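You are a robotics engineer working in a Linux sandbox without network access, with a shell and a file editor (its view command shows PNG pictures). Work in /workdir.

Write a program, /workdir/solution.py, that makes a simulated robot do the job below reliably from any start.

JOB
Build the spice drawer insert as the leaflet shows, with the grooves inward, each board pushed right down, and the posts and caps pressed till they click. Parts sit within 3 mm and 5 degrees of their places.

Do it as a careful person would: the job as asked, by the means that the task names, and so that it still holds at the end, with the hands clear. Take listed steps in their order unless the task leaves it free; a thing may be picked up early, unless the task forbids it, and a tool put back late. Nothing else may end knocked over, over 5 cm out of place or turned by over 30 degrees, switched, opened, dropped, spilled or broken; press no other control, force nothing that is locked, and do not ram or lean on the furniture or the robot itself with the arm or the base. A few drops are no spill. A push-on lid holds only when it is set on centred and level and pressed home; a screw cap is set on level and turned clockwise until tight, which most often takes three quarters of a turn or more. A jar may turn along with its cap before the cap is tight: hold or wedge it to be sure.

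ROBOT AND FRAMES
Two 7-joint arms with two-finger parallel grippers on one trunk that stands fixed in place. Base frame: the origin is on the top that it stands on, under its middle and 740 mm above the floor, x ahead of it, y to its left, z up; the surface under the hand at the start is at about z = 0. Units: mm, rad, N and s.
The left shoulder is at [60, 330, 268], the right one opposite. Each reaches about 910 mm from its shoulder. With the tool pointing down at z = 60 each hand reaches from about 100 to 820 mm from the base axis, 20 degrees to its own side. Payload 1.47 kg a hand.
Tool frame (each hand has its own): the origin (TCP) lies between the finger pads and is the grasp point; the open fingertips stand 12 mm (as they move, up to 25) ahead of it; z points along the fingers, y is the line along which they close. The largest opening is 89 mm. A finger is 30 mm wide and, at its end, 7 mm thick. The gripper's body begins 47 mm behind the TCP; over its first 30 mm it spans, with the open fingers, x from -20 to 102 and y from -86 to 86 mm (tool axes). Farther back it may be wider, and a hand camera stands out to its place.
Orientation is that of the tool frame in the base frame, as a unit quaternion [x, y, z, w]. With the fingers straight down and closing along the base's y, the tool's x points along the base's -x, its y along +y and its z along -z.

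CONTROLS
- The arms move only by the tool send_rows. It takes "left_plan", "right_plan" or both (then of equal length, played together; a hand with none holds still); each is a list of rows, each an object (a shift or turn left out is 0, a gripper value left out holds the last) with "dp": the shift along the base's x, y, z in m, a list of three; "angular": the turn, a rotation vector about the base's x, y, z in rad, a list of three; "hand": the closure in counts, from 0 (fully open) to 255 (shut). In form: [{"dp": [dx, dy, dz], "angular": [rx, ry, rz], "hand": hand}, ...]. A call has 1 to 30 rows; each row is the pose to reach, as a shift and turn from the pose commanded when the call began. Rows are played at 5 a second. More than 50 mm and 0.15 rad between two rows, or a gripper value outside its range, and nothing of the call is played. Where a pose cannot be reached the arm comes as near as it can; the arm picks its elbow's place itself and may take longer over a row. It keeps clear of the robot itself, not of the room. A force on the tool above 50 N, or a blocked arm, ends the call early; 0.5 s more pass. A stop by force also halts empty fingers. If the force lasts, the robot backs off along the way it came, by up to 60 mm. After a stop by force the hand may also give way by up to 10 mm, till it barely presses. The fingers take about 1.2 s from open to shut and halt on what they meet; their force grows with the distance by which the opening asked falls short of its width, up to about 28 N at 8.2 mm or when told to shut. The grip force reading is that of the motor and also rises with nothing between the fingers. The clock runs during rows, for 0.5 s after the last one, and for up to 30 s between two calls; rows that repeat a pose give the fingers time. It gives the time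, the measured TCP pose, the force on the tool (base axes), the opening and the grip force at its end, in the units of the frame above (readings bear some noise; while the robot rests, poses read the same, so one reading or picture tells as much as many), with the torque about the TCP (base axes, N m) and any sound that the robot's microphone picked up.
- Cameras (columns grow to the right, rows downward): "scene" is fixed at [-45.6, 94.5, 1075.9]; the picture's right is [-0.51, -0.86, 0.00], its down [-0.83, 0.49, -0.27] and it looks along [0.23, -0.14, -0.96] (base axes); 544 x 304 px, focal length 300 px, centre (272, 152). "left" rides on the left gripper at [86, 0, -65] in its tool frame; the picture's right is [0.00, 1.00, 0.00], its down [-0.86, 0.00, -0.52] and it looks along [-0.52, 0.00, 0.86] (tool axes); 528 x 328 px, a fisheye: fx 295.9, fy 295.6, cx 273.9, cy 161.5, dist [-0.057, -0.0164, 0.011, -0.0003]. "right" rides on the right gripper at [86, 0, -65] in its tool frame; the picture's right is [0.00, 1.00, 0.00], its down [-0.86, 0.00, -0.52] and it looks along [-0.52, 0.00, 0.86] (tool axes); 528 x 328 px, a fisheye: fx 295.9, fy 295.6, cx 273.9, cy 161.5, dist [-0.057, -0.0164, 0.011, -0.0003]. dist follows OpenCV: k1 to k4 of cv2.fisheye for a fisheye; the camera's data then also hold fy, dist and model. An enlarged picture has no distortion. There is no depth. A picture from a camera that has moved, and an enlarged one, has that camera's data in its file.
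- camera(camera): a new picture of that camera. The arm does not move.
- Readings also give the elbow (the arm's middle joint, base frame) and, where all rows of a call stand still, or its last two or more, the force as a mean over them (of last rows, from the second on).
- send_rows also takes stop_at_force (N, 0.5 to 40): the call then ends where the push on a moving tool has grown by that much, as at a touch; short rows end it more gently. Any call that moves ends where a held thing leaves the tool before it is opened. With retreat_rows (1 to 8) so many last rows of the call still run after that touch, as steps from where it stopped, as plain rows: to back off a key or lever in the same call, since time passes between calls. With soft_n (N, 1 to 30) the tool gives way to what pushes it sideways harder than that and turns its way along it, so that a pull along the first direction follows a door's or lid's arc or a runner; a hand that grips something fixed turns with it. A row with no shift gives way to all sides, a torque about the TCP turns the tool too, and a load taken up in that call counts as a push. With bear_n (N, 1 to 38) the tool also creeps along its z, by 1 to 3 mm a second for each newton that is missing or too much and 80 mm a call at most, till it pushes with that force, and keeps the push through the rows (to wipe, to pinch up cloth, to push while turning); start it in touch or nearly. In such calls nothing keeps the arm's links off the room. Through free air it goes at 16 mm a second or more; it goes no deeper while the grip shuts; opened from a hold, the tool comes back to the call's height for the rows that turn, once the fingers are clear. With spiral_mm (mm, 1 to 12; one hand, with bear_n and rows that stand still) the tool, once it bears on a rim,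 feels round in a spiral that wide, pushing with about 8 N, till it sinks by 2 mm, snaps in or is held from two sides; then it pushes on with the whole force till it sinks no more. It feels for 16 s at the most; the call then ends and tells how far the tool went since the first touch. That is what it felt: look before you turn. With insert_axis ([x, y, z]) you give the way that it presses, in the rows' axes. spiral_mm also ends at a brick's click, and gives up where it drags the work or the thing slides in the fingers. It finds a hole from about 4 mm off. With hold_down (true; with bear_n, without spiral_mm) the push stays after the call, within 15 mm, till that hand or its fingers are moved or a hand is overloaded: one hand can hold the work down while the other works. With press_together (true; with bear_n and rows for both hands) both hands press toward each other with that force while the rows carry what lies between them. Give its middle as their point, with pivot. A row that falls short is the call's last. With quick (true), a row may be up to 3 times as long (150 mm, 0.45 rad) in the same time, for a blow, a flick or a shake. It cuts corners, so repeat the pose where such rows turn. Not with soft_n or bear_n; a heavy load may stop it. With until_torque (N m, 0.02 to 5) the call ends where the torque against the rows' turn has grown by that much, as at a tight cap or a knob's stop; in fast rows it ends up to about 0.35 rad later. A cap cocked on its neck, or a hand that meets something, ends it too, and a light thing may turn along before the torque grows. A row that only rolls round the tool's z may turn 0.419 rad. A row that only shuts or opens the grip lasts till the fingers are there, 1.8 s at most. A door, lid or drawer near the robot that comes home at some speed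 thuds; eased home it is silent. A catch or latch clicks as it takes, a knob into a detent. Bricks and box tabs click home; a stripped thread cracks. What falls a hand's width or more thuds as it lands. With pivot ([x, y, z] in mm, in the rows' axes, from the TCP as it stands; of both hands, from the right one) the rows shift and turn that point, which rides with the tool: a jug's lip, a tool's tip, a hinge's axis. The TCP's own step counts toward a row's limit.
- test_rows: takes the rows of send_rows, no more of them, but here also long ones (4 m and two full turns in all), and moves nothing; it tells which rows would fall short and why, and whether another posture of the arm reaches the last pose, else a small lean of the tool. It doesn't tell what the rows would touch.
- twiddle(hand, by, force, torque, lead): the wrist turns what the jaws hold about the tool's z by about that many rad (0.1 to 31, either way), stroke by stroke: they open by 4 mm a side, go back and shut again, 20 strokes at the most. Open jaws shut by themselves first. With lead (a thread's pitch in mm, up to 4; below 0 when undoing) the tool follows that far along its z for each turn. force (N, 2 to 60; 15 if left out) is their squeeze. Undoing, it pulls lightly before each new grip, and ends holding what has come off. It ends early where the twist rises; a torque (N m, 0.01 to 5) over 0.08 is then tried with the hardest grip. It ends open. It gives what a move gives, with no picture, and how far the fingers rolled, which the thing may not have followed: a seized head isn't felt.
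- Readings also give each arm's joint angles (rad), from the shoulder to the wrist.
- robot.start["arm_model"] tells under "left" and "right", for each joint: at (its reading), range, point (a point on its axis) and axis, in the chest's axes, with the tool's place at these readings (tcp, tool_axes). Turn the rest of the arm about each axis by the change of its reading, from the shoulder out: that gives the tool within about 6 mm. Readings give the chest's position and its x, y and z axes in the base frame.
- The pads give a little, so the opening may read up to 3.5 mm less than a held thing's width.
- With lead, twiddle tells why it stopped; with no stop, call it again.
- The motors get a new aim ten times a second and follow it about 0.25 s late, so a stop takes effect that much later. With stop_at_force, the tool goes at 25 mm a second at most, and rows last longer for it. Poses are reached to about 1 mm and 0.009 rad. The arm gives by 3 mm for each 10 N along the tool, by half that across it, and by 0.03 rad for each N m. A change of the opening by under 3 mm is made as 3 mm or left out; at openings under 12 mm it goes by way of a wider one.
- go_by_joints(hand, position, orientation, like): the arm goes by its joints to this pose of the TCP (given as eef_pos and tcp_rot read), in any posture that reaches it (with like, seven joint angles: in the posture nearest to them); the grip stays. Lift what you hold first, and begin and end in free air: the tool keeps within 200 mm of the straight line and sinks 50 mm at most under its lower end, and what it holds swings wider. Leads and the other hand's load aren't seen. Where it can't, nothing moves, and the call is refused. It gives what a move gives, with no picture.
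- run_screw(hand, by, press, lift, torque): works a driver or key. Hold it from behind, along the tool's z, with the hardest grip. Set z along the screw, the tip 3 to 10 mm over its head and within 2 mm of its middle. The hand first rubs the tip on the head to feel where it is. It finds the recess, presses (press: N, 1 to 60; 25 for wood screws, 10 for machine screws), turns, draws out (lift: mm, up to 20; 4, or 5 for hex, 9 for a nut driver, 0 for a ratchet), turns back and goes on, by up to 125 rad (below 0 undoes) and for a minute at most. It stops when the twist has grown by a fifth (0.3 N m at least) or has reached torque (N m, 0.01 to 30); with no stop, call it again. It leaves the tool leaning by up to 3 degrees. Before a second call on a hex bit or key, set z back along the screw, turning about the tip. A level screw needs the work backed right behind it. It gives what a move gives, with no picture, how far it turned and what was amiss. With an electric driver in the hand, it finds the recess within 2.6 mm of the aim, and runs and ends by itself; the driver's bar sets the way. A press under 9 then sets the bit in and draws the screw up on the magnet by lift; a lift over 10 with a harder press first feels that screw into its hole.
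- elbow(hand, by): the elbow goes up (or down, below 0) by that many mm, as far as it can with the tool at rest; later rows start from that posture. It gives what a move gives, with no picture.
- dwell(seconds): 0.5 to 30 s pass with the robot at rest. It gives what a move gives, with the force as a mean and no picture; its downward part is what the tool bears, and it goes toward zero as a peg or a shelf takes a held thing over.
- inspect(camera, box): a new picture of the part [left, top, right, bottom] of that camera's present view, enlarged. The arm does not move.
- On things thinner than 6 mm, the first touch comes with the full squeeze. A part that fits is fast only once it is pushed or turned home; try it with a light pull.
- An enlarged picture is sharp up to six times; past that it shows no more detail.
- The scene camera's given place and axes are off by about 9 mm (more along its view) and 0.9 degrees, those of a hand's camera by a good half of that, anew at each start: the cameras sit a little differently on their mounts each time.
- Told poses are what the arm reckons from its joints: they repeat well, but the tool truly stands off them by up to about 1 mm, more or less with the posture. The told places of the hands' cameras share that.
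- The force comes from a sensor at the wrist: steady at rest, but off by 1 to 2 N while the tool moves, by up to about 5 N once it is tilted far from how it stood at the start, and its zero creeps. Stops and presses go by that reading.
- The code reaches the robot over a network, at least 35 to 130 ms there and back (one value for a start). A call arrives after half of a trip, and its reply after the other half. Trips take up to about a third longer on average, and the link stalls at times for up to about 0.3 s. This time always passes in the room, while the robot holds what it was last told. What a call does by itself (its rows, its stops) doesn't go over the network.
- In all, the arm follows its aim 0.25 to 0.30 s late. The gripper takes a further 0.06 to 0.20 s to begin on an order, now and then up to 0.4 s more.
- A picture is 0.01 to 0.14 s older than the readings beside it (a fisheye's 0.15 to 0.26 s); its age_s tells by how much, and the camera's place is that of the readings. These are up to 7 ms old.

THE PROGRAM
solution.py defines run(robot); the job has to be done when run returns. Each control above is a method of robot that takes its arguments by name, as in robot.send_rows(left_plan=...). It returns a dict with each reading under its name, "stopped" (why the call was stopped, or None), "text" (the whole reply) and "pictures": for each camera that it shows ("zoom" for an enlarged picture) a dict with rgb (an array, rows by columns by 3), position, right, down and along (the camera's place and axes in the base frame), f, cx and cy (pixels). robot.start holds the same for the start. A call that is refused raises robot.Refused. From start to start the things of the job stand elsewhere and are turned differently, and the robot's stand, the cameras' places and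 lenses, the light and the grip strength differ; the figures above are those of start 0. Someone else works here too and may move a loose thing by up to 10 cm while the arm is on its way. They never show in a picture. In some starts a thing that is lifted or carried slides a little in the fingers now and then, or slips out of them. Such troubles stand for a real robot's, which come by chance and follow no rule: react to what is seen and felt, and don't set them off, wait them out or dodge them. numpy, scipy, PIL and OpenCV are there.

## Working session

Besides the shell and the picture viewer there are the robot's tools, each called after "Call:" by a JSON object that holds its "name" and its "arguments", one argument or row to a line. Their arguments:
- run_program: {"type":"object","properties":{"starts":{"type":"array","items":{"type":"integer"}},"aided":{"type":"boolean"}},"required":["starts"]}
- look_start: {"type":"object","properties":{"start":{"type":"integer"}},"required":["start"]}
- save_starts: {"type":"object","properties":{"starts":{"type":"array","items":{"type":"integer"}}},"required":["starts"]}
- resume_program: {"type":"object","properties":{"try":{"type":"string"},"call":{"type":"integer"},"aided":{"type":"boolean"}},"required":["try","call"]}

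Start 0 reads:
t: 0.0
left_eef_pos: [387.1, 60.1, 290.9]
left_tcp_rot: [0.0, 1.0, 0.0, -0.001]
left_ft_force: [0.0, 0.0, 0.0]
left_wrist_torque: [0.0, 0.0, 0.0]
left_grip_width: 88.7
left_grip_force: 0.2
left_joint angles: [0.698, -0.183, -0.007, 2.056, -0.002, 1.271, -2.45]
left_elbow: [59.2, 330.9, 566.0]
right_eef_pos: [401.2, -231.0, 297.5]
right_tcp_rot: [0.001, 1.0, 0.0, 0.001]
right_ft_force: [0.0, 0.0, 0.0]
right_wrist_torque: [0.0, 0.0, 0.0]
right_grip_width: 88.7
right_grip_force: 0.1
right_joint angles: [1.34, -0.672, -0.798, 2.224, -0.466, 1.438, -2.41]
right_elbow: [61.0, -488.0, 520.0]
chest position: [-0.0, -0.0, 267.8]
chest axes: [[1.0, 0.0, 0.0], [0.0, 1.0, 0.0], [0.0, 0.0, 1.0]]
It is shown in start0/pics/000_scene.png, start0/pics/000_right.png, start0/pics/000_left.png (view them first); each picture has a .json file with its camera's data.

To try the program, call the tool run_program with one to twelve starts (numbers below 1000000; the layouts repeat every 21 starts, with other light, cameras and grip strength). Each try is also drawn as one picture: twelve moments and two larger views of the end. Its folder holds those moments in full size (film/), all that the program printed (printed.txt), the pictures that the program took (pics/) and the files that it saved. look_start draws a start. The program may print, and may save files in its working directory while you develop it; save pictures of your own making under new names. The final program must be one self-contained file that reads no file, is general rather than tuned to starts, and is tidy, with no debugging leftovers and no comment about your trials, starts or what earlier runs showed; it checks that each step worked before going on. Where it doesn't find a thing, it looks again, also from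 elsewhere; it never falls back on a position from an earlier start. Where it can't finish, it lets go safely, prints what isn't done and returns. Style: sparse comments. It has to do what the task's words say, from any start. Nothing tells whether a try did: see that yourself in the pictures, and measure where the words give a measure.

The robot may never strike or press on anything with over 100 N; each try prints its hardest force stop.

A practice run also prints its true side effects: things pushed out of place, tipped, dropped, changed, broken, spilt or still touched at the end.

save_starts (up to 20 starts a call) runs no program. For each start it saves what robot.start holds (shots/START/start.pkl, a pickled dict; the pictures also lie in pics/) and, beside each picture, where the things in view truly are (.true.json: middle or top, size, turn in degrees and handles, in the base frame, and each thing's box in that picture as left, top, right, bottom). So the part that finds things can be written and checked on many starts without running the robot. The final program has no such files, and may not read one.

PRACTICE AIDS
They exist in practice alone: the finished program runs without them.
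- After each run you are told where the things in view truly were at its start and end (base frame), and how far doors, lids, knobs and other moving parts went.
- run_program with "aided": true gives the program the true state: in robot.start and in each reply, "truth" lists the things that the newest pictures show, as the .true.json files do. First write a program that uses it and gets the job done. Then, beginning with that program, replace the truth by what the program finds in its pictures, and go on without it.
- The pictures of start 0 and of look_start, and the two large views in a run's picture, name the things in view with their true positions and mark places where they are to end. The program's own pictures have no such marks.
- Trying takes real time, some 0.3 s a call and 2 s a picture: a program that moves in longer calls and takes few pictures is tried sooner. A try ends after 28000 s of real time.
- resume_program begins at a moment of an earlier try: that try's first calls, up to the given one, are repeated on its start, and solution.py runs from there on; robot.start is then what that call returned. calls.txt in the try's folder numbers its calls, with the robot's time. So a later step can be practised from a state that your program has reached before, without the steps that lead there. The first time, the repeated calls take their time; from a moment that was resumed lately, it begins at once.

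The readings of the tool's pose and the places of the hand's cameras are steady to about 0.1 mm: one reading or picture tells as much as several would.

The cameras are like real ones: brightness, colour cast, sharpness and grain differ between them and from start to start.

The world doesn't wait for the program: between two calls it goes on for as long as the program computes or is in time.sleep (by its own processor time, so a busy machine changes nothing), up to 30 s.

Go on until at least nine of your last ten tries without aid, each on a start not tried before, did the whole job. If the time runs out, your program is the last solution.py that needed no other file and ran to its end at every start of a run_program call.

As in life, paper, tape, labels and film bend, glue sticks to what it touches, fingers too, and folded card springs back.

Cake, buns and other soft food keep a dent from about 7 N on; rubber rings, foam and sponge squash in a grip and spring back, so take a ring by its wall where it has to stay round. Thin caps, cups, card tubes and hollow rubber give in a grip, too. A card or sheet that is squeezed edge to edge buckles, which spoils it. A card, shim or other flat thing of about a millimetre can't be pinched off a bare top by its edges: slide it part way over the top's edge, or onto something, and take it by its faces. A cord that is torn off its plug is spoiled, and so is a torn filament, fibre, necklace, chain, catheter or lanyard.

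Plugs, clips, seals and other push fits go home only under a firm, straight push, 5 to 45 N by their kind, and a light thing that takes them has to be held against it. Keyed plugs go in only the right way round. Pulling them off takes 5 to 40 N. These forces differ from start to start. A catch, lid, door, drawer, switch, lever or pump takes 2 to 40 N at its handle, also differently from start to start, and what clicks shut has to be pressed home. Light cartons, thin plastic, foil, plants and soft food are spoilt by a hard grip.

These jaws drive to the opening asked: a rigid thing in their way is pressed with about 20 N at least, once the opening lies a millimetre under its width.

```bash
cd /workdir; ls -laR . | head -50; for f in start0/pics/*.json; do echo $f; cat $f; echo; done; nproc; free -g; python3 -c "import cv2, scipy, numpy, sys; print(cv2.__version__, scipy.__version__, numpy.__version__, sys.version)"
```

```text
.:
total 16
drwxr-xr-x  4 agent agent 4096 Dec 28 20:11 .
drwxr-xr-x 22 root  root  4096 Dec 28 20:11 ..
drwxr-xr-x  2 agent agent 4096 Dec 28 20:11 pics
drwxr-xr-x  3 agent agent 4096 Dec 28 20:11 start0

./pics:
total 8
drwxr-xr-x 2 agent agent 4096 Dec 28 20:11 .
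drwxr-xr-x 4 agent agent 4096 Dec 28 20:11 ..

./start0:
total 12
drwxr-xr-x 3 agent agent 4096 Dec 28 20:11 .
drwxr-xr-x 4 agent agent 4096 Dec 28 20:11 ..
drwxr-xr-x 2 agent agent 4096 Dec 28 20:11 pics

./start0/pics:
total 792
drwxr-xr-x 2 agent agent   4096 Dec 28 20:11 .
drwxr-xr-x 3 agent agent   4096 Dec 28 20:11 ..
-rw-r--r-- 1 agent agent    264 Jan  1  1970 000_left.json
-rw-r--r-- 1 agent agent 272446 Jan  1  1970 000_left.png
-rw-r--r-- 1 agent agent    270 Jan  1  1970 000_right.json
-rw-r--r-- 1 agent agent 229334 Jan  1  1970 000_right.png
-rw-r--r-- 1 agent agent    194 Jan  1  1970 000_scene.json
-rw-r--r-- 1 agent agent 285431 Jan  1  1970 000_scene.png
start0/pics/000_left.json
{"position": [300.2, 59.8, 356.1], "right": [-0.0002, 1.0, 0.0003], "down": [0.8568, 0.0, 0.5156], "along": [0.5156, 0.0003, -0.8568], "f": 295.9, "cx": 273.9, "cy": 161.5, "fy": 295.6, "dist": [-0.057, -0.0164, 0.011, -0.0003], "model": "fisheye", "age_s": 0.244}
start0/pics/000_right.json
{"position": [314.7, -231.7, 361.3], "right": [0.0014, 1.0, -0.0003], "down": [0.8555, -0.001, 0.5179], "along": [0.5179, -0.0009, -0.8555], "f": 295.9, "cx": 273.9, "cy": 161.5, "fy": 295.6, "dist": [-0.057, -0.0164, 0.011, -0.0003], "model": "fisheye", "age_s": 0.173}
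start0/pics/000_scene.json
{"position": [-45.6, 94.5, 1075.9], "right": [-0.512, -0.859, 0.0], "down": [-0.8282, 0.4936, -0.2653], "along": [0.2279, -0.1358, -0.9642], "f": 299.6, "cx": 272.0, "cy": 152.0, "age_s": 0.102}
2
               total        used        free      shared  buff/cache   available
Mem:               3           0           3           0           0           3
Swap:              0           0           0
4.12.0 1.16.1 2.3.5 3.13.15 (main, Aug  5 2026, 12:25:43) [GCC 15.3.0]
```

View /workdir/start0/pics/000_scene.png

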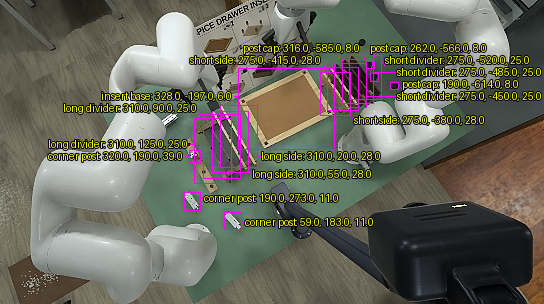

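View /workdir/start0/pics/000_right.png

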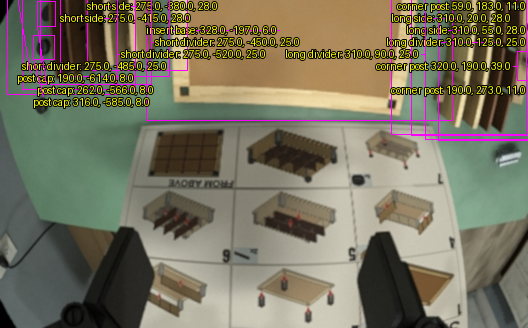

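View /workdir/start0/pics/000_left.png

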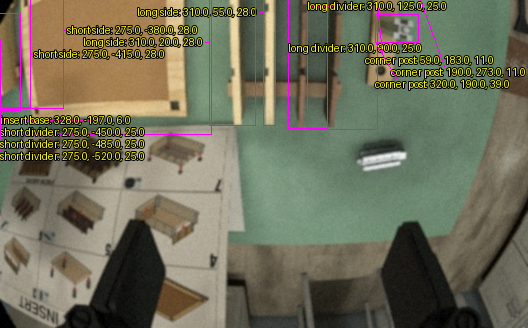

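Call:
{"name": "save_starts", "arguments": {
  "starts": [0,1,2,3,4,5,6,7,8,9,10,11,12,13,14,15,16,17,18,19]
}}

```text
shots/0: start.pkl, pics/000_scene.true.json, pics/000_right.true.json, pics/000_left.true.json
shots/1: start.pkl, pics/000_scene.true.json, pics/000_right.true.json, pics/000_left.true.json
shots/2: start.pkl, pics/000_scene.true.json, pics/000_right.true.json, pics/000_left.true.json
shots/3: start.pkl, pics/000_scene.true.json, pics/000_right.true.json, pics/000_left.true.json
shots/4: start.pkl, pics/000_scene.true.json, pics/000_right.true.json, pics/000_left.true.json
shots/5: start.pkl, pics/000_scene.true.json, pics/000_right.true.json, pics/000_left.true.json
shots/6: start.pkl, pics/000_scene.true.json, pics/000_right.true.json, pics/000_left.true.json
shots/7: start.pkl, pics/000_scene.true.json, pics/000_right.true.json, pics/000_left.true.json
shots/8: start.pkl, pics/000_scene.true.json, pics/000_right.true.json, pics/000_left.true.json
shots/9: start.pkl, pics/000_scene.true.json, pics/000_right.true.json, pics/000_left.true.json
shots/10: start.pkl, pics/000_scene.true.json, pics/000_right.true.json, pics/000_left.true.json
shots/11: start.pkl, pics/000_scene.true.json, pics/000_right.true.json, pics/000_left.true.json
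shots/12: start.pkl, pics/000_scene.true.json, pics/000_right.true.json, pics/000_left.true.json
shots/13: start.pkl, pics/000_scene.true.json, pics/000_right.true.json, pics/000_left.true.json
shots/14: start.pkl, pics/000_scene.true.json, pics/000_right.true.json, pics/000_left.true.json
shots/15: start.pkl, pics/000_scene.true.json, pics/000_right.true.json, pics/000_left.true.json
shots/16: start.pkl, pics/000_scene.true.json, pics/000_right.true.json, pics/000_left.true.json
shots/17: start.pkl, pics/000_scene.true.json, pics/000_right.true.json, pics/000_left.true.json
shots/18: start.pkl, pics/000_scene.true.json, pics/000_right.true.json, pics/000_left.true.json
shots/19: start.pkl, pics/000_scene.true.json, pics/000_right.true.json, pics/000_left.true.json
```

Call:
{"name": "look_start", "arguments": {
  "start": 1
}}

```text
t: 0.0
left_eef_pos: [373.6, 118.7, 331.7]
left_tcp_rot: [0.0, 1.0, 0.001, 0.0]
left_ft_force: [0.0, 0.0, 0.0]
left_wrist_torque: [0.0, 0.0, 0.0]
left_grip_width: 88.7
left_grip_force: 0.0
left_joint angles: [1.061, -0.372, -0.384, 2.082, -0.14, 1.408, -2.416]
left_elbow: [47.1, 393.0, 559.1]
right_eef_pos: [403.8, -225.4, 261.6]
right_tcp_rot: [-0.001, 1.0, -0.001, 0.0]
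right_ft_force: [0.0, 0.0, 0.0]
right_wrist_torque: [0.0, 0.0, 0.0]
right_grip_width: 88.7
right_grip_force: 0.0
right_joint angles: [1.346, -0.648, -0.845, 2.304, -0.483, 1.333, -2.405]
right_elbow: [65.0, -484.0, 523.1]
chest position: [0.2, -0.0, 268.1]
chest axes: [[1.0, 0.0, 0.0], [0.0, 1.0, 0.0], [0.0, 0.0, 1.0]]
pictures: runs/002_start1/pics/000_scene.png, runs/002_start1/pics/000_right.png, runs/002_start1/pics/000_left.png
```

```bash
cd /workdir; ls -R shots/0 runs; cat shots/0/pics/000_scene.true.json; echo; python3 -c "
import pickle
s=pickle.load(open('shots/0/start.pkl','rb'))
for k,v in s.items():
    if k=='pictures':
        for c,p in v.items(): print(c,{a:(b.shape if a=='rgb' else b) for a,b in p.items()})
    else: print(k,v)
"
```

```text
runs:
002_start1

runs/002_start1:
pics

runs/002_start1/pics:
000_left.json
000_left.png
000_right.json
000_right.png
000_scene.json
000_scene.png

shots/0:
pics
start.pkl

shots/0/pics:
000_left.json
000_left.png
000_left.true.json
000_right.json
000_right.png
000_right.true.json
000_scene.json
000_scene.png
000_scene.true.json
{"time_s": 0.0, "things": [{"name": "insert base", "centre": [328.0, -197.0, 6.0], "size": [300.0, 220.0, 12.0], "yaw": -93.0, "tilt": 0, "foot_top_z": [0.0, 12.0], "box": [238, 68, 334, 149]}, {"name": "long side", "centre": [310.0, 55.0, 28.0], "size": [256.0, 8.0, 55.0], "yaw": 0.0, "tilt": 0, "foot_top_z": [0.0, 55.0], "box": [212, 111, 248, 172]}, {"name": "short side", "centre": [275.0, -380.0, 28.0], "size": [176.0, 8.0, 55.0], "yaw": 0.0, "tilt": 0, "foot_top_z": [0.0, 55.0], "box": [320, 72, 350, 115]}, {"name": "long divider", "centre": [310.0, 125.0, 25.0], "size": [266.0, 5.0, 50.0], "yaw": 0.0, "tilt": 0, "foot_top_z": [0.0, 50.0], "box": [194, 118, 231, 183]}, {"name": "long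 side", "centre": [310.0, 20.0, 28.0], "size": [256.0, 8.0, 55.0], "yaw": 0.0, "tilt": 0, "foot_top_z": [0.0, 55.0], "box": [220, 105, 257, 167]}, {"name": "short side", "centre": [275.0, -415.0, 28.0], "size": [176.0, 8.0, 55.0], "yaw": -180.0, "tilt": 0, "foot_top_z": [0.0, 55.0], "box": [327, 67, 358, 110]}, {"name": "long divider", "centre": [310.0, 90.0, 25.0], "size": [266.0, 5.0, 50.0], "yaw": 0.0, "tilt": 0, "foot_top_z": [0.0, 50.0], "box": [203, 114, 240, 178]}, {"name": "short divider", "centre": [275.0, -450.0, 25.0], "size": [186.0, 5.0, 50.0], "yaw": 0.0, "tilt": 0, "foot_top_z": [0.0, 50.0], "box": [334, 63, 366, 107]}, {"name": "short divider", "centre": [275.0, -485.0, 25.0], "size": [186.0, 5.0, 50.0], "yaw": 0.0, "tilt": 0, "foot_top_z": [0.0, 50.0], "box": [342, 59, 373, 103]}, {"name": "short divider", "centre": [275.0, -520.0, 25.0], "size": [186.0, 5.0, 50.0], "yaw": 0.0, "tilt": 0, "foot_top_z": [0.0, 50.0], "box": [349, 55, 381, 99]}, {"name": "corner post", "centre": [59.0, 183.0, 11.0], "size": [22.0, 22.0, 75.0], "yaw": 180.0, "tilt": 90, "foot_top_z": [0.0, 22.0], "box": [224, 212, 241, 229]}, {"name": "post cap", "centre": [190.0, -614.0, 8.0], "size": [27.0, 27.0, 15.0], "yaw": 159.0, "tilt": 0, "foot_top_z": [0.0, 15.0], "box": [390, 82, 398, 89]}, {"name": "corner post", "centre": [190.0, 273.0, 11.0], "size": [22.0, 22.0, 75.0], "yaw": -7.0, "tilt": 90, "foot_top_z": [0.0, 22.0], "box": [184, 192, 200, 210]}, {"name": "post cap", "centre": [262.0, -566.0, 8.0], "size": [27.0, 27.0, 15.0], "yaw": -88.0, "tilt": 0, "foot_top_z": [0.0, 15.0], "box": [370, 73, 378, 81]}, {"name": "corner post", "centre": [320.0, 190.0, 39.0], "size": [22.0, 22.0, 75.0], "yaw": -90.0, "tilt": 0, "foot_top_z": [1.0, 76.0], "box": [189, 150, 200, 162]}, {"name":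 "post cap", "centre": [316.0, -585.0, 8.0], "size": [27.0, 27.0, 15.0], "yaw": -41.0, "tilt": 0, "foot_top_z": [0.0, 15.0], "box": [366, 61, 374, 68]}]}
stopped None
text t: 0.0
left_eef_pos: [387.1, 60.1, 290.9]
left_tcp_rot: [0.0, 1.0, 0.0, -0.001]
left_ft_force: [0.0, 0.0, 0.0]
left_wrist_torque: [0.0, 0.0, 0.0]
left_grip_width: 88.7
left_grip_force: 0.2
left_joint angles: [0.698, -0.183, -0.007, 2.056, -0.002, 1.271, -2.45]
left_elbow: [59.2, 330.9, 566.0]
right_eef_pos: [401.2, -231.0, 297.5]
right_tcp_rot: [0.001, 1.0, 0.0, 0.001]
right_ft_force: [0.0, 0.0, 0.0]
right_wrist_torque: [0.0, 0.0, 0.0]
right_grip_width: 88.7
right_grip_force: 0.1
right_joint angles: [1.34, -0.672, -0.798, 2.224, -0.466, 1.438, -2.41]
right_elbow: [61.0, -488.0, 520.0]
chest position: [-0.0, -0.0, 267.8]
chest axes: [[1.0, 0.0, 0.0], [0.0, 1.0, 0.0], [0.0, 0.0, 1.0]]
t 0.0
left_eef_pos [387.1, 60.1, 290.9]
left_tcp_rot [0.0, 1.0, 0.0, -0.001]
left_ft_force [0.0, 0.0, 0.0]
left_wrist_torque [0.0, 0.0, 0.0]
left_grip_width 88.7
left_grip_force 0.2
left_joint angles [0.698, -0.183, -0.007, 2.056, -0.002, 1.271, -2.45]
left_elbow [59.2, 330.9, 566.0]
right_eef_pos [401.2, -231.0, 297.5]
right_tcp_rot [0.001, 1.0, 0.0, 0.001]
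right_ft_force [0.0, 0.0, 0.0]
right_wrist_torque [0.0, 0.0, 0.0]
right_grip_width 88.7
right_grip_force 0.1
right_joint angles [1.34, -0.672, -0.798, 2.224, -0.466, 1.438, -2.41]
right_elbow [61.0, -488.0, 520.0]
chest position [-0.0, -0.0, 267.8]
chest axes [[1.0, 0.0, 0.0], [0.0, 1.0, 0.0], [0.0, 0.0, 1.0]]
scene {'position': array([ -45.6,   94.5, 1075.9]), 'right': array([-0.512, -0.859,  0.   ]), 'down': array([-0.8282,  0.4936, -0.2653]), 'along': array([ 0.2279, -0.1358, -0.9642]), 'f': 299.6, 'cx': 272.0, 'cy': 152.0, 'age_s': 0.102, 'rgb': (304, 544, 3)}
right {'position': array([ 314.7, -231.7,  361.3]), 'right': array([ 1.4e-03,  1.0e+00, -3.0e-04]), 'down': array([ 0.8555, -0.001 ,  0.5179]), 'along': array([ 0.5179, -0.0009, -0.8555]), 'f': 295.9, 'cx': 273.9, 'cy': 161.5, 'fy': 295.6, 'dist': array([-0.057 , -0.0164,  0.011 , -0.0003]), 'model': 'fisheye', 'age_s': 0.173, 'rgb': (328, 528, 3)}
left {'position': array([300.2,  59.8, 356.1]), 'right': array([-2.e-04,  1.e+00,  3.e-04]), 'down': array([0.8568, 0.    , 0.5156]), 'along': array([ 5.156e-01,  3.000e-04, -8.568e-01]), 'f': 295.9, 'cx': 273.9, 'cy': 161.5, 'fy': 295.6, 'dist': array([-0.057 , -0.0164,  0.011 , -0.0003]), 'model': 'fisheye', 'age_s': 0.244, 'rgb': (328, 528, 3)}
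arm_model {'left': {'at': [0.69743, -0.18343, -0.00698, 2.05617, -0.00087, 1.2699, -2.45079], 'range': [[-3.05433, 3.05433], [-2.02458, 2.05949], [-3.05433, 3.05433], [-0.05236, 3.15905], [-3.05433, 3.05433], [-1.65806, 3.10669], [-3.05433, 3.05433]], 'point': [[60.0, 330.0, 0.0], [60.0, 330.0, 0.0], [19.0, 364.3, 288.1], [58.8, 331.5, 297.7], [328.7, 108.5, 269.8], [328.7, 108.5, 269.8], [387.1, 60.1, 172.7]], 'axis': [[0.0, 0.0, -1.0], [0.6423, 0.7665, 0.0], [0.1398, -0.1171, -0.9832], [0.6369, 0.7709, -0.0013], [-0.7358, 0.6084, 0.2974], [0.6372, 0.7707, -0.0005], [0.0012, -0.0004, 1.0]], 'slides': [False, False, False, False, False, False, False], 'tcp': [387.0, 60.1, 23.0], 'tool_axes': [[-1.0, 0.0, 0.0012], [0.0, 1.0, 0.0004], [-0.0012, 0.0004, -1.0]]}, 'right': {'at': [1.33971, -0.67125, -0.79727, 2.22425, -0.46653, 1.43902, -2.4103], 'range': [[-3.05433, 3.05433], [-2.02458, 2.05949], [-3.05433, 3.05433], [-0.05236, 3.15905], [-3.05433, 3.05433], [-1.65806, 3.10669], [-3.05433, 3.05433]], 'point': [[60.0, -330.0, 0.0], [60.0, -330.0, 0.0], [18.3, -507.4, 229.5], [61.4, -488.0, 252.3], [344.5, -281.6, 276.1], [344.5, -281.6, 276.1], [401.2, -231.0, 179.1]], 'axis': [[0.0, 0.0, 1.0], [-0.9734, 0.2291, 0.0], [-0.1425, -0.6054, 0.783], [-0.5517, 0.7054, 0.445], [0.7391, 0.6607, -0.131], [-0.6666, 0.7454, -0.001], [0.001, -0.0004, -1.0]], 'slides': [False, False, False, False, False, False, False], 'tcp': [401.4, -231.1, 29.3], 'tool_axes': [[-1.0, 0.0017, -0.001], [0.0017, 1.0, -0.0004], [0.001, -0.0004, -1.0]]}}
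```

View /workdir/runs/002_start1/pics/000_scene.png

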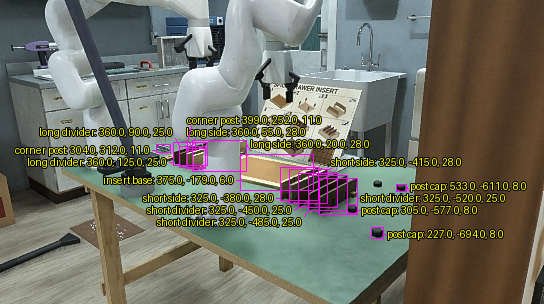

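```bash
cd /workdir; mkdir -p tmp; cat > tools_sheet.py <<'E'
import cv2, numpy as np, sys
def sheet(files, cols, out, scale=1.0, labels=None):
    ims=[cv2.imread(f) if isinstance(f,str) else f for f in files]
    h=max(i.shape[0] for i in ims); w=max(i.shape[1] for i in ims)
    rows=(len(ims)+cols-1)//cols
    S=np.zeros((rows*h,cols*w,3),np.uint8)
    for k,i in enumerate(ims):
        S[(k//cols)*h:(k//cols)*h+i.shape[0],(k%cols)*w:(k%cols)*w+i.shape[1]]=i
        if labels: cv2.putText(S,str(labels[k]),((k%cols)*w+4,(k//cols)*h+16),0,0.55,(0,255,255),2)
    if scale!=1: S=cv2.resize(S,None,fx=scale,fy=scale,interpolation=cv2.INTER_AREA if scale<1 else cv2.INTER_CUBIC)
    cv2.imwrite(out,S)
E
python3 -c "
from tools_sheet import *
sheet([f'shots/{i}/pics/000_scene.png' for i in range(12)],3,'tmp/s1.png',labels=list(range(12)))
sheet([f'shots/{i}/pics/000_scene.png' for i in range(12,20)],3,'tmp/s2.png',labels=list(range(12,20)))
"
python3 - <<'E'
import json,pickle
for i in range(20):
    th={}
    for c in ['scene','left','right']:
        for t in json.load(open(f'/workdir/shots/{i}/pics/000_{c}.true.json'))['things']:
            th[(t['name'],tuple(t['centre']))]=t
    s=pickle.load(open(f'/workdir/shots/{i}/start.pkl','rb'))
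    print(i,s['left_eef_pos'],s['right_eef_pos'],s['chest position'])
    for n in ['insert base','long side','long divider','short side','short divider','corner post','post cap']:
        print('   ',n,[ (int(t['centre'][0]),int(t['centre'][1]),int(t['centre'][2]),int(t['yaw']),t['tilt']) for k,t in th.items() if k[0]==n])
    o=[t for k,t in th.items() if k[0] not in ['insert base','long side','long divider','short side','short divider','corner post','post cap']]
    if o: print(o)
E
```

```text
0 [387.1, 60.1, 290.9] [401.2, -231.0, 297.5] [-0.0, -0.0, 267.8]
    insert base [(328, -197, 6, -93, 0)]
    long side [(310, 55, 28, 0, 0), (310, 20, 28, 0, 0)]
    long divider [(310, 125, 25, 0, 0), (310, 90, 25, 0, 0)]
    short side [(275, -380, 28, 0, 0), (275, -415, 28, -180, 0)]
    short divider [(275, -450, 25, 0, 0), (275, -485, 25, 0, 0), (275, -520, 25, 0, 0)]
    corner post [(59, 183, 11, 180, 90), (190, 273, 11, -7, 90), (320, 190, 39, -90, 0)]
    post cap [(190, -614, 8, 159, 0), (262, -566, 8, -88, 0), (316, -585, 8, -41, 0)]
1 [373.6, 118.7, 331.7] [403.8, -225.4, 261.6] [0.2, -0.0, 268.1]
    insert base [(375, -179, 6, -81, 0)]
    long side [(360, 55, 28, 0, 0), (360, 20, 28, 0, 0)]
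    long divider [(360, 125, 25, 0, 0), (360, 90, 25, 0, 0)]
    short side [(325, -380, 28, 0, 0), (325, -415, 28, -180, 0)]
    short divider [(325, -450, 25, 0, 0), (325, -485, 25, 0, 0), (325, -520, 25, 0, 0)]
    corner post [(200, 238, 11, 173, 90), (304, 312, 11, 80, 90), (399, 252, 11, -155, 90)]
    post cap [(305, -577, 8, 36, 0), (227, -694, 8, 43, 0), (533, -611, 8, -35, 0)]
2 [388.5, 51.3, 278.3] [476.4, -306.0, 271.7] [0.1, -0.0, 268.2]
    insert base [(277, -169, 6, -99, 0)]
    long side [(310, 55, 28, 0, 0), (310, 20, 28, 0, 0)]
    long divider [(310, 125, 25, 0, 0), (310, 90, 25, 0, 0)]
    short side [(275, -380, 28, 0, 0), (275, -415, 28, -180, 0)]
    short divider [(275, -450, 25, 0, 0), (275, -485, 25, 0, 0), (275, -520, 25, 0, 0)]
    corner post [(200, 190, 39, -90, 0), (229, 276, 11, 129, 90), (460, 263, 11, -34, 90), (528, 93, 11, 116, 90)]
    post cap [(172, -586, 8, 84, 0), (463, -539, 8, 101, 0)]
3 [459.1, 60.7, 244.7] [358.4, -293.0, 321.5] [0.0, -0.1, 268.0]
    insert base [(275, -188, 6, -83, 0)]
    long side [(310, 55, 28, 0, 0), (310, 20, 28, 0, 0)]
    long divider [(310, 125, 25, 0, 0), (310, 90, 25, 0, 0)]
    short side [(275, -380, 28, 0, 0), (275, -415, 28, -180, 0)]
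    short divider [(275, -450, 25, 0, 0), (275, -485, 25, 0, 0), (275, -520, 25, 0, 0)]
    corner post [(93, 194, 11, -72, 90), (231, 284, 11, 142, 90), (332, 321, 11, 14, 90)]
    post cap [(175, -584, 8, -77, 0), (94, -547, 8, 45, 0), (379, -578, 8, -124, 0)]
4 [440.0, 143.3, 250.1] [350.6, -173.8, 328.7] [0.0, -0.1, 267.9]
    insert base [(290, -166, 6, -95, 0)]
    long side [(310, 55, 28, 0, 0), (310, 20, 28, 0, 0)]
    long divider [(310, 125, 25, 0, 0), (310, 90, 25, 0, 0)]
    short side [(275, -380, 28, 0, 0), (275, -415, 28, -180, 0)]
    short divider [(275, -450, 25, 0, 0), (275, -485, 25, 0, 0), (275, -520, 25, 0, 0)]
    corner post [(18, 159, 11, 77, 90), (156, 278, 11, -117, 90), (309, 255, 11, -97, 90)]
    post cap [(77, -614, 8, 42, 0), (157, -612, 8, -8, 0), (298, -697, 8, 79, 0)]
5 [522.7, 58.8, 269.8] [367.6, -281.1, 314.1] [0.1, -0.1, 268.1]
    insert base [(309, -169, 6, -98, 0)]
    long side [(310, 55, 28, 0, 0), (310, 20, 28, 0, 0)]
    long divider [(310, 125, 25, 0, 0), (310, 90, 25, 0, 0)]
    short side [(275, -380, 28, 0, 0), (275, -415, 28, -180, 0)]
    short divider [(275, -450, 25, 0, 0), (275, -485, 25, 0, 0), (275, -520, 25, 0, 0)]
    corner post [(145, 54, 11, -113, 90), (199, 260, 11, -78, 90), (338, 267, 11, -98, 90)]
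    post cap [(64, -638, 8, -94, 0), (171, -554, 8, 78, 0), (252, -636, 8, -17, 0)]
6 [374.9, 111.5, 309.1] [419.4, -281.1, 319.8] [0.1, -0.2, 268.2]
    insert base [(296, -187, 6, -95, 0)]
    long side [(360, 55, 28, 0, 0), (360, 20, 28, 0, 0)]
    long divider [(360, 125, 25, 0, 0), (360, 90, 25, 0, 0)]
    short side [(325, -380, 28, 0, 0), (325, -415, 28, -180, 0)]
    short divider [(325, -450, 25, 0, 0), (325, -485, 25, 0, 0), (325, -520, 25, 0, 0)]
    corner post [(155, 180, 11, -33, 90), (211, 285, 11, 31, 90), (314, 271, 11, 67, 90)]
    post cap [(129, -649, 8, -48, 0), (208, -595, 8, 101, 0), (464, -565, 8, -118, 0)]
7 [372.5, 121.9, 339.5] [380.2, -263.9, 347.3] [-0.1, -0.1, 268.0]
    insert base [(276, -190, 6, -4, 0)]
    long side [(310, 55, 28, 0, 0), (310, 20, 28, 0, 0)]
    long divider [(310, 125, 25, 0, 0), (310, 90, 25, 0, 0)]
    short side [(275, -380, 28, 0, 0), (275, -415, 28, -180, 0)]
    short divider [(275, -450, 25, 0, 0), (275, -485, 25, 0, 0), (275, -520, 25, 0, 0)]
    corner post [(7, 148, 11, -108, 90), (198, 312, 11, -141, 90), (318, 322, 11, -166, 90)]
    post cap [(265, -690, 8, -65, 0), (179, -569, 8, -78, 0), (270, -570, 8, -166, 0)]
8 [453.0, 95.2, 277.5] [389.7, -249.2, 328.7] [0.1, 0.0, 268.0]
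    insert base [(250, -188, 6, -93, 0)]
    long side [(310, 55, 28, 0, 0), (310, 20, 28, 0, 0)]
    long divider [(310, 125, 25, 0, 0), (310, 90, 25, 0, 0)]
    short side [(275, -380, 28, 0, 0), (275, -415, 28, -180, 0)]
    short divider [(275, -450, 25, 0, 0), (275, -485, 25, 0, 0), (275, -520, 25, 0, 0)]
    corner post [(200, 190, 39, -90, 0), (219, 272, 11, -13, 90), (322, 245, 11, -6, 90)]
    post cap [(237, -642, 8, -116, 0), (361, -646, 8, 80, 0), (404, -567, 8, -125, 0)]
9 [389.6, 39.8, 275.7] [420.4, -310.5, 244.3] [0.1, 0.1, 268.0]
    insert base [(316, -186, 6, 105, 0)]
    long side [(310, 55, 28, 0, 0), (310, 20, 28, 0, 0)]
    long divider [(310, 125, 25, 0, 0), (310, 90, 25, 0, 0)]
    short side [(275, -380, 28, 0, 0), (275, -415, 28, -180, 0)]
    short divider [(275, -450, 25, 0, 0), (275, -485, 25, 0, 0), (275, -520, 25, 0, 0)]
    corner post [(71, 114, 11, -120, 90), (140, 248, 11, 32, 90), (268, 271, 11, 175, 90)]
    post cap [(290, -656, 8, -126, 0), (125, -465, 8, -124, 0), (401, -490, 8, -79, 0)]
10 [386.9, 58.8, 314.2] [172.4, -714.3, 304.4] [-0.1, -0.1, 268.1]
    insert base [(282, -166, 6, -93, 0)]
    long side [(310, 55, 28, 0, 0), (310, 20, 28, 0, 0)]
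    long divider [(310, 125, 25, 0, 0), (310, 90, 25, 0, 0)]
    short side [(275, -380, 28, 0, 0), (275, -415, 28, -180, 0)]
    short divider [(275, -450, 25, 0, 0), (275, -485, 25, 0, 0), (275, -520, 25, 0, 0)]
    corner post [(124, 203, 11, -170, 90), (260, 190, 39, -90, 0), (321, 245, 11, 180, 90)]
    post cap [(66, -607, 8, 87, 0), (266, -575, 8, 89, 0), (425, -461, 8, -80, 0)]
11 [447.3, 118.8, 257.2] [186.9, -709.7, 305.9] [-0.0, 0.1, 268.0]
    insert base [(330, -167, 6, -90, 0)]
    long side [(310, 55, 28, 0, 0), (310, 20, 28, 0, 0)]
    long divider [(310, 125, 25, 0, 0), (310, 90, 25, 0, 0)]
    short side [(275, -380, 28, 0, 0), (275, -415, 28, -180, 0)]
    short divider [(275, -450, 25, 0, 0), (275, -485, 25, 0, 0), (275, -520, 25, 0, 0)]
    corner post [(182, 328, 11, 103, 90), (260, 190, 39, -90, 0), (347, 292, 11, 158, 90)]
    post cap [(-6, -559, 8, -139, 0), (153, -578, 8, 47, 0), (327, -600, 8, -4, 0)]
12 [388.2, 49.8, 337.9] [395.5, -240.2, 294.1] [0.0, -0.0, 268.0]
    insert base [(292, -177, 6, -104, 0)]
    long side [(360, 55, 28, 0, 0), (360, 20, 28, 0, 0)]
    long divider [(360, 125, 25, 0, 0), (360, 90, 25, 0, 0)]
    short side [(325, -380, 28, 0, 0), (325, -415, 28, -180, 0)]
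    short divider [(325, -450, 25, 0, 0), (325, -485, 25, 0, 0), (325, -520, 25, 0, 0)]
    corner post [(175, 250, 11, 27, 90), (310, 190, 39, -90, 0), (299, 291, 11, -71, 90)]
    post cap [(253, -636, 8, -73, 0), (413, -680, 8, 82, 0), (515, -584, 8, 178, 0)]
13 [380.5, 96.1, 288.1] [398.8, -235.1, 317.8] [0.1, -0.0, 267.9]
    insert base [(311, -182, 6, -91, 0)]
    long side [(310, 55, 28, 0, 0), (310, 20, 28, 0, 0)]
    long divider [(310, 125, 25, 0, 0), (310, 90, 25, 0, 0)]
    short side [(275, -380, 28, 0, 0), (275, -415, 28, -180, 0)]
    short divider [(275, -450, 25, 0, 0), (275, -485, 25, 0, 0), (275, -520, 25, 0, 0)]
    corner post [(55, 190, 11, 9, 90), (260, 190, 39, -90, 0), (270, 303, 11, -177, 90)]
    post cap [(109, -570, 8, 132, 0), (181, -594, 8, -95, 0), (457, -594, 8, -77, 0)]
14 [444.2, 129.8, 284.4] [446.9, -286.9, 239.8] [-0.0, 0.1, 268.0]
    insert base [(318, -188, 6, -78, 0)]
    long side [(310, 55, 28, 0, 0), (310, 20, 28, 0, 0)]
    long divider [(310, 125, 25, 0, 0), (310, 90, 25, 0, 0)]
    short side [(275, -380, 28, 0, 0), (275, -415, 28, -180, 0)]
    short divider [(275, -450, 25, 0, 0), (275, -485, 25, 0, 0), (275, -520, 25, 0, 0)]
    corner post [(123, 170, 11, 125, 90), (399, 305, 11, -4, 90), (524, 139, 11, 86, 90), (493, 263, 11, -1, 90)]
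    post cap [(274, -637, 8, -139, 0), (339, -582, 8, -96, 0)]
15 [452.6, 95.6, 248.1] [159.0, -718.2, 282.9] [0.2, -0.1, 268.1]
    insert base [(244, -191, 6, -94, 0)]
    long side [(310, 55, 28, 0, 0), (310, 20, 28, 0, 0)]
    long divider [(310, 125, 25, 0, 0), (310, 90, 25, 0, 0)]
    short side [(275, -380, 28, 0, 0), (275, -415, 28, -180, 0)]
    short divider [(275, -450, 25, 0, 0), (275, -485, 25, 0, 0), (275, -520, 25, 0, 0)]
    corner post [(119, 126, 11, 31, 90), (305, 270, 11, 155, 90), (380, 190, 39, -90, 0)]
    post cap [(139, -464, 8, 74, 0), (222, -695, 8, 154, 0), (301, -651, 8, 103, 0)]
16 [378.5, 99.8, 342.3] [375.4, -270.9, 347.2] [-0.1, 0.1, 268.0]
    insert base [(292, -201, 6, -4, 0)]
    long side [(310, 55, 28, 0, 0), (310, 20, 28, 0, 0)]
    long divider [(310, 125, 25, 0, 0), (310, 90, 25, 0, 0)]
    short side [(275, -380, 28, 0, 0), (275, -415, 28, -180, 0)]
    short divider [(275, -450, 25, 0, 0), (275, -485, 25, 0, 0), (275, -520, 25, 0, 0)]
    corner post [(67, 184, 11, -57, 90), (345, 335, 11, -111, 90), (395, 243, 11, 160, 90)]
    post cap [(117, -628, 8, -162, 0), (205, -592, 8, -76, 0), (193, -641, 8, 64, 0)]
17 [372.6, 120.4, 330.6] [410.1, -215.4, 278.7] [0.3, -0.0, 268.0]
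    insert base [(292, -188, 6, -85, 0)]
    long side [(310, 55, 28, 0, 0), (310, 20, 28, 0, 0)]
    long divider [(310, 125, 25, 0, 0), (310, 90, 25, 0, 0)]
    short side [(275, -380, 28, 0, 0), (275, -415, 28, -180, 0)]
    short divider [(275, -450, 25, 0, 0), (275, -485, 25, 0, 0), (275, -520, 25, 0, 0)]
    corner post [(58, 165, 11, -157, 90), (232, 273, 11, -83, 90), (318, 252, 11, -171, 90)]
    post cap [(150, -649, 8, 23, 0), (264, -633, 8, 107, 0), (250, -718, 8, -112, 0)]
18 [446.6, 121.1, 270.9] [380.4, -263.2, 341.5] [0.1, -0.0, 268.0]
    insert base [(291, -187, 6, -102, 0)]
    long side [(310, 55, 28, 0, 0), (310, 20, 28, 0, 0)]
    long divider [(310, 125, 25, 0, 0), (310, 90, 25, 0, 0)]
    short side [(275, -380, 28, 0, 0), (275, -415, 28, -180, 0)]
    short divider [(275, -450, 25, 0, 0), (275, -485, 25, 0, 0), (275, -520, 25, 0, 0)]
    corner post [(205, 267, 11, 148, 90), (320, 283, 11, -79, 90), (502, 286, 11, -95, 90)]
    post cap [(149, -583, 8, 78, 0), (395, -662, 8, 0, 0), (288, -559, 8, 171, 0)]
19 [383.4, 80.2, 320.4] [564.2, -348.1, 237.9] [-0.1, 0.1, 268.2]
    insert base [(318, -178, 6, 164, 0)]
    long side [(360, 55, 28, 0, 0), (360, 20, 28, 0, 0)]
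    long divider [(360, 125, 25, 0, 0), (360, 90, 25, 0, 0)]
    short side [(325, -380, 28, 0, 0), (325, -415, 28, -180, 0)]
    short divider [(325, -450, 25, 0, 0), (325, -485, 25, 0, 0), (325, -520, 25, 0, 0)]
    corner post [(122, 209, 11, 164, 90), (310, 190, 39, -90, 0), (285, 262, 11, 51, 90), (560, 80, 11, -117, 90)]
    post cap [(296, -654, 8, 163, 0), (474, -644, 8, -134, 0)]
```

View /workdir/tmp/s1.png

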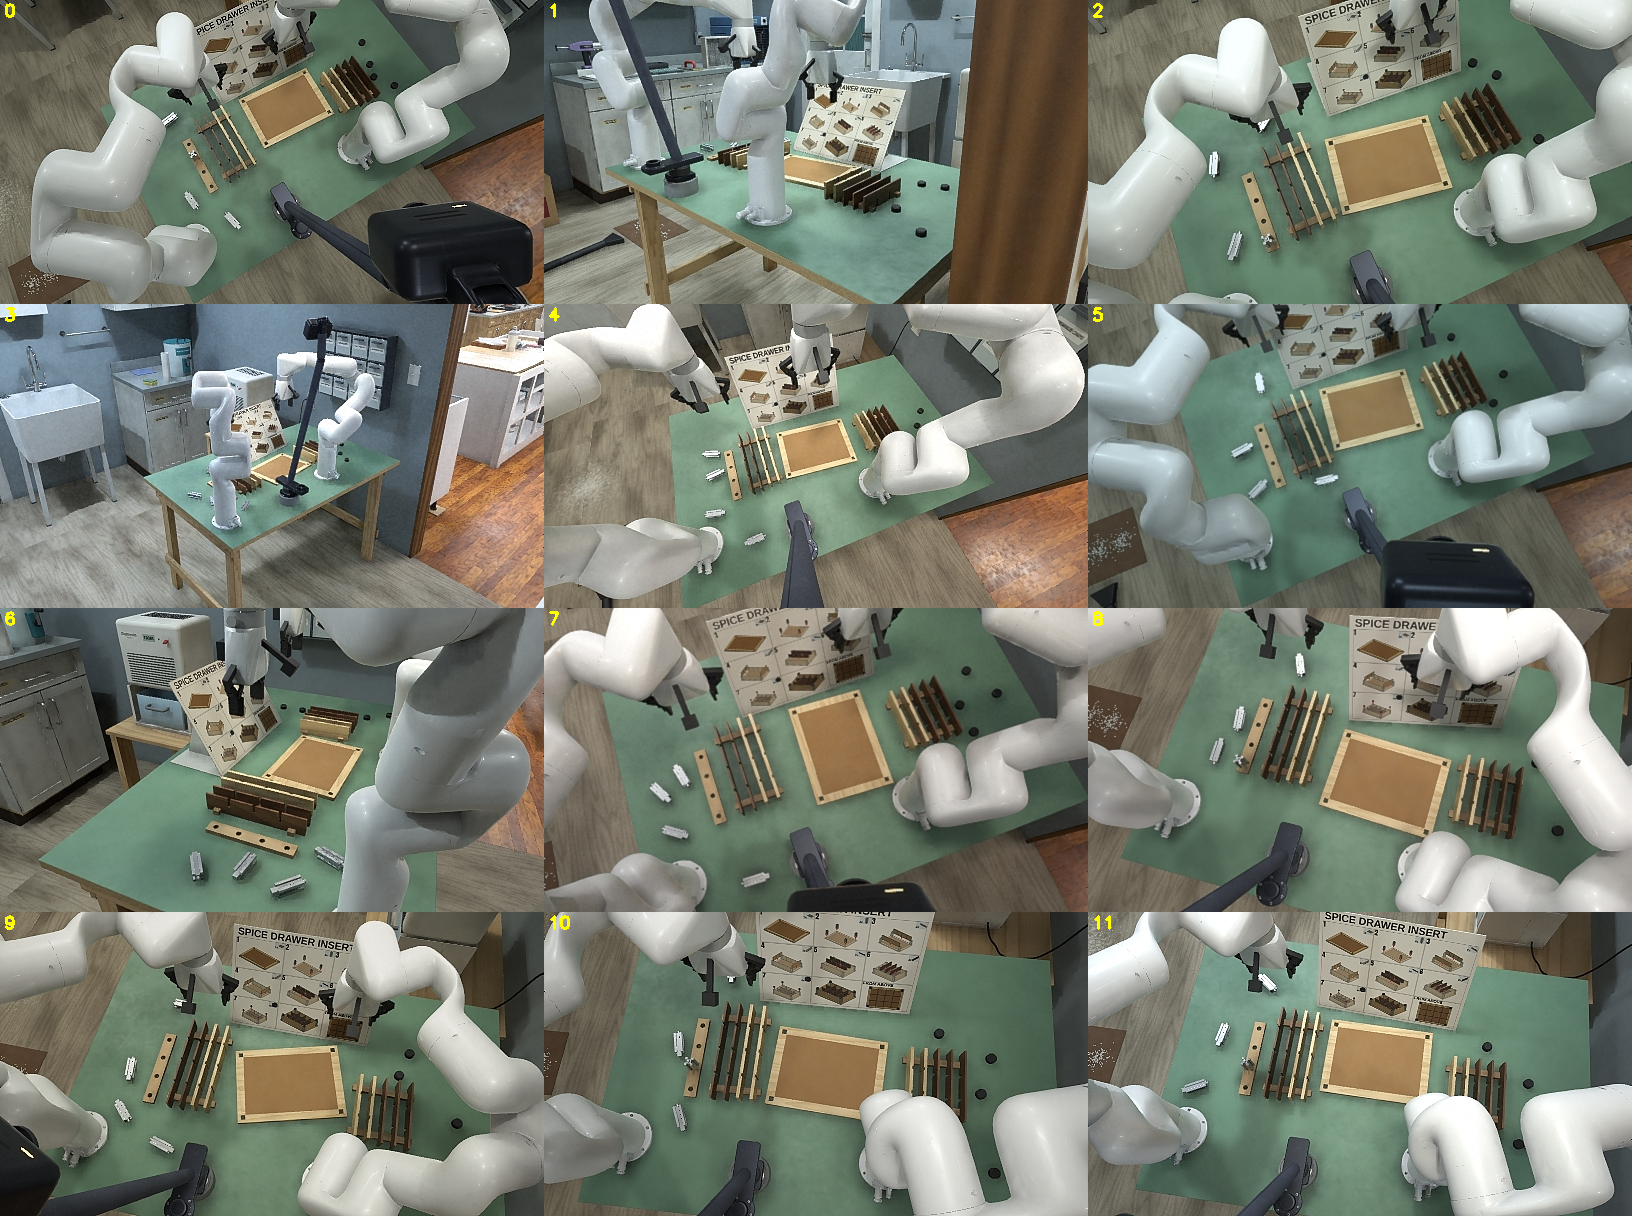

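View /workdir/tmp/s2.png

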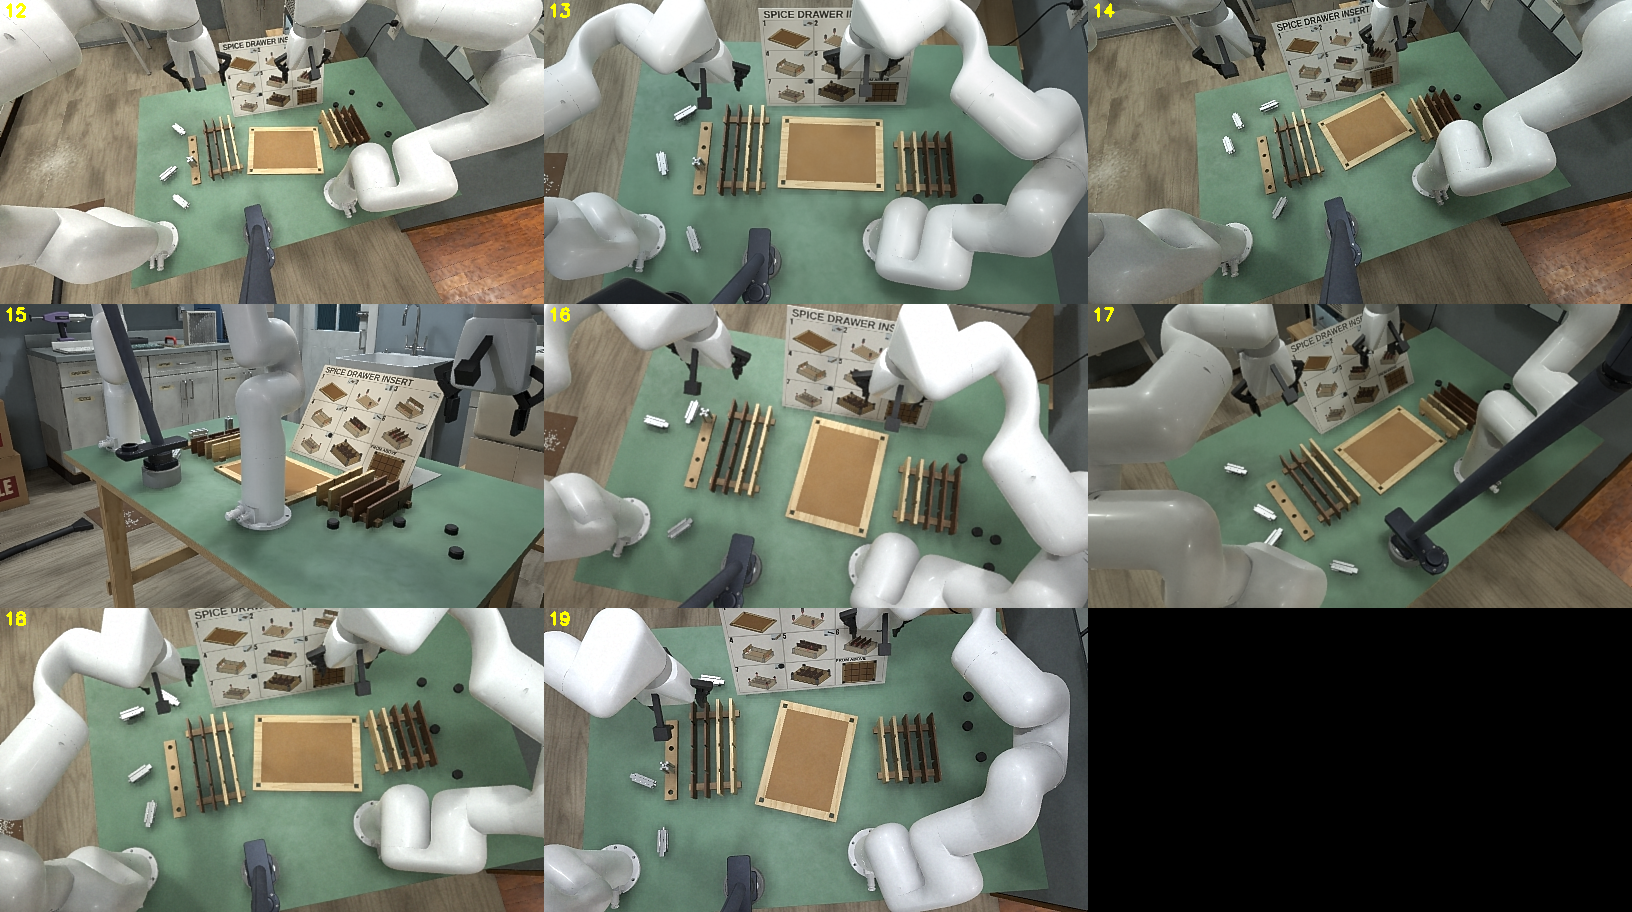

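```bash
cd /workdir; cat > solution.py <<'E'
import numpy as np, cv2, pickle
def run(robot):
    r=robot.inspect(camera='scene', box=[222,0,350,110]); print(r['text'])
    for box in ([222,10,290,55],[280,10,348,55],[222,50,290,95],[280,50,348,95],[222,85,290,130],[280,85,348,130]):
        robot.inspect(camera='scene', box=box)
    for box in ([225,130,350,220],[130,100,240,210],[340,120,440,240]):
        robot.inspect(camera='scene', box=box)
    r=robot.camera(camera='left'); print(r['text'])
    print({k:v for k,v in r.items() if k not in ('pictures','text')})
E
```

```text
(no output)
```

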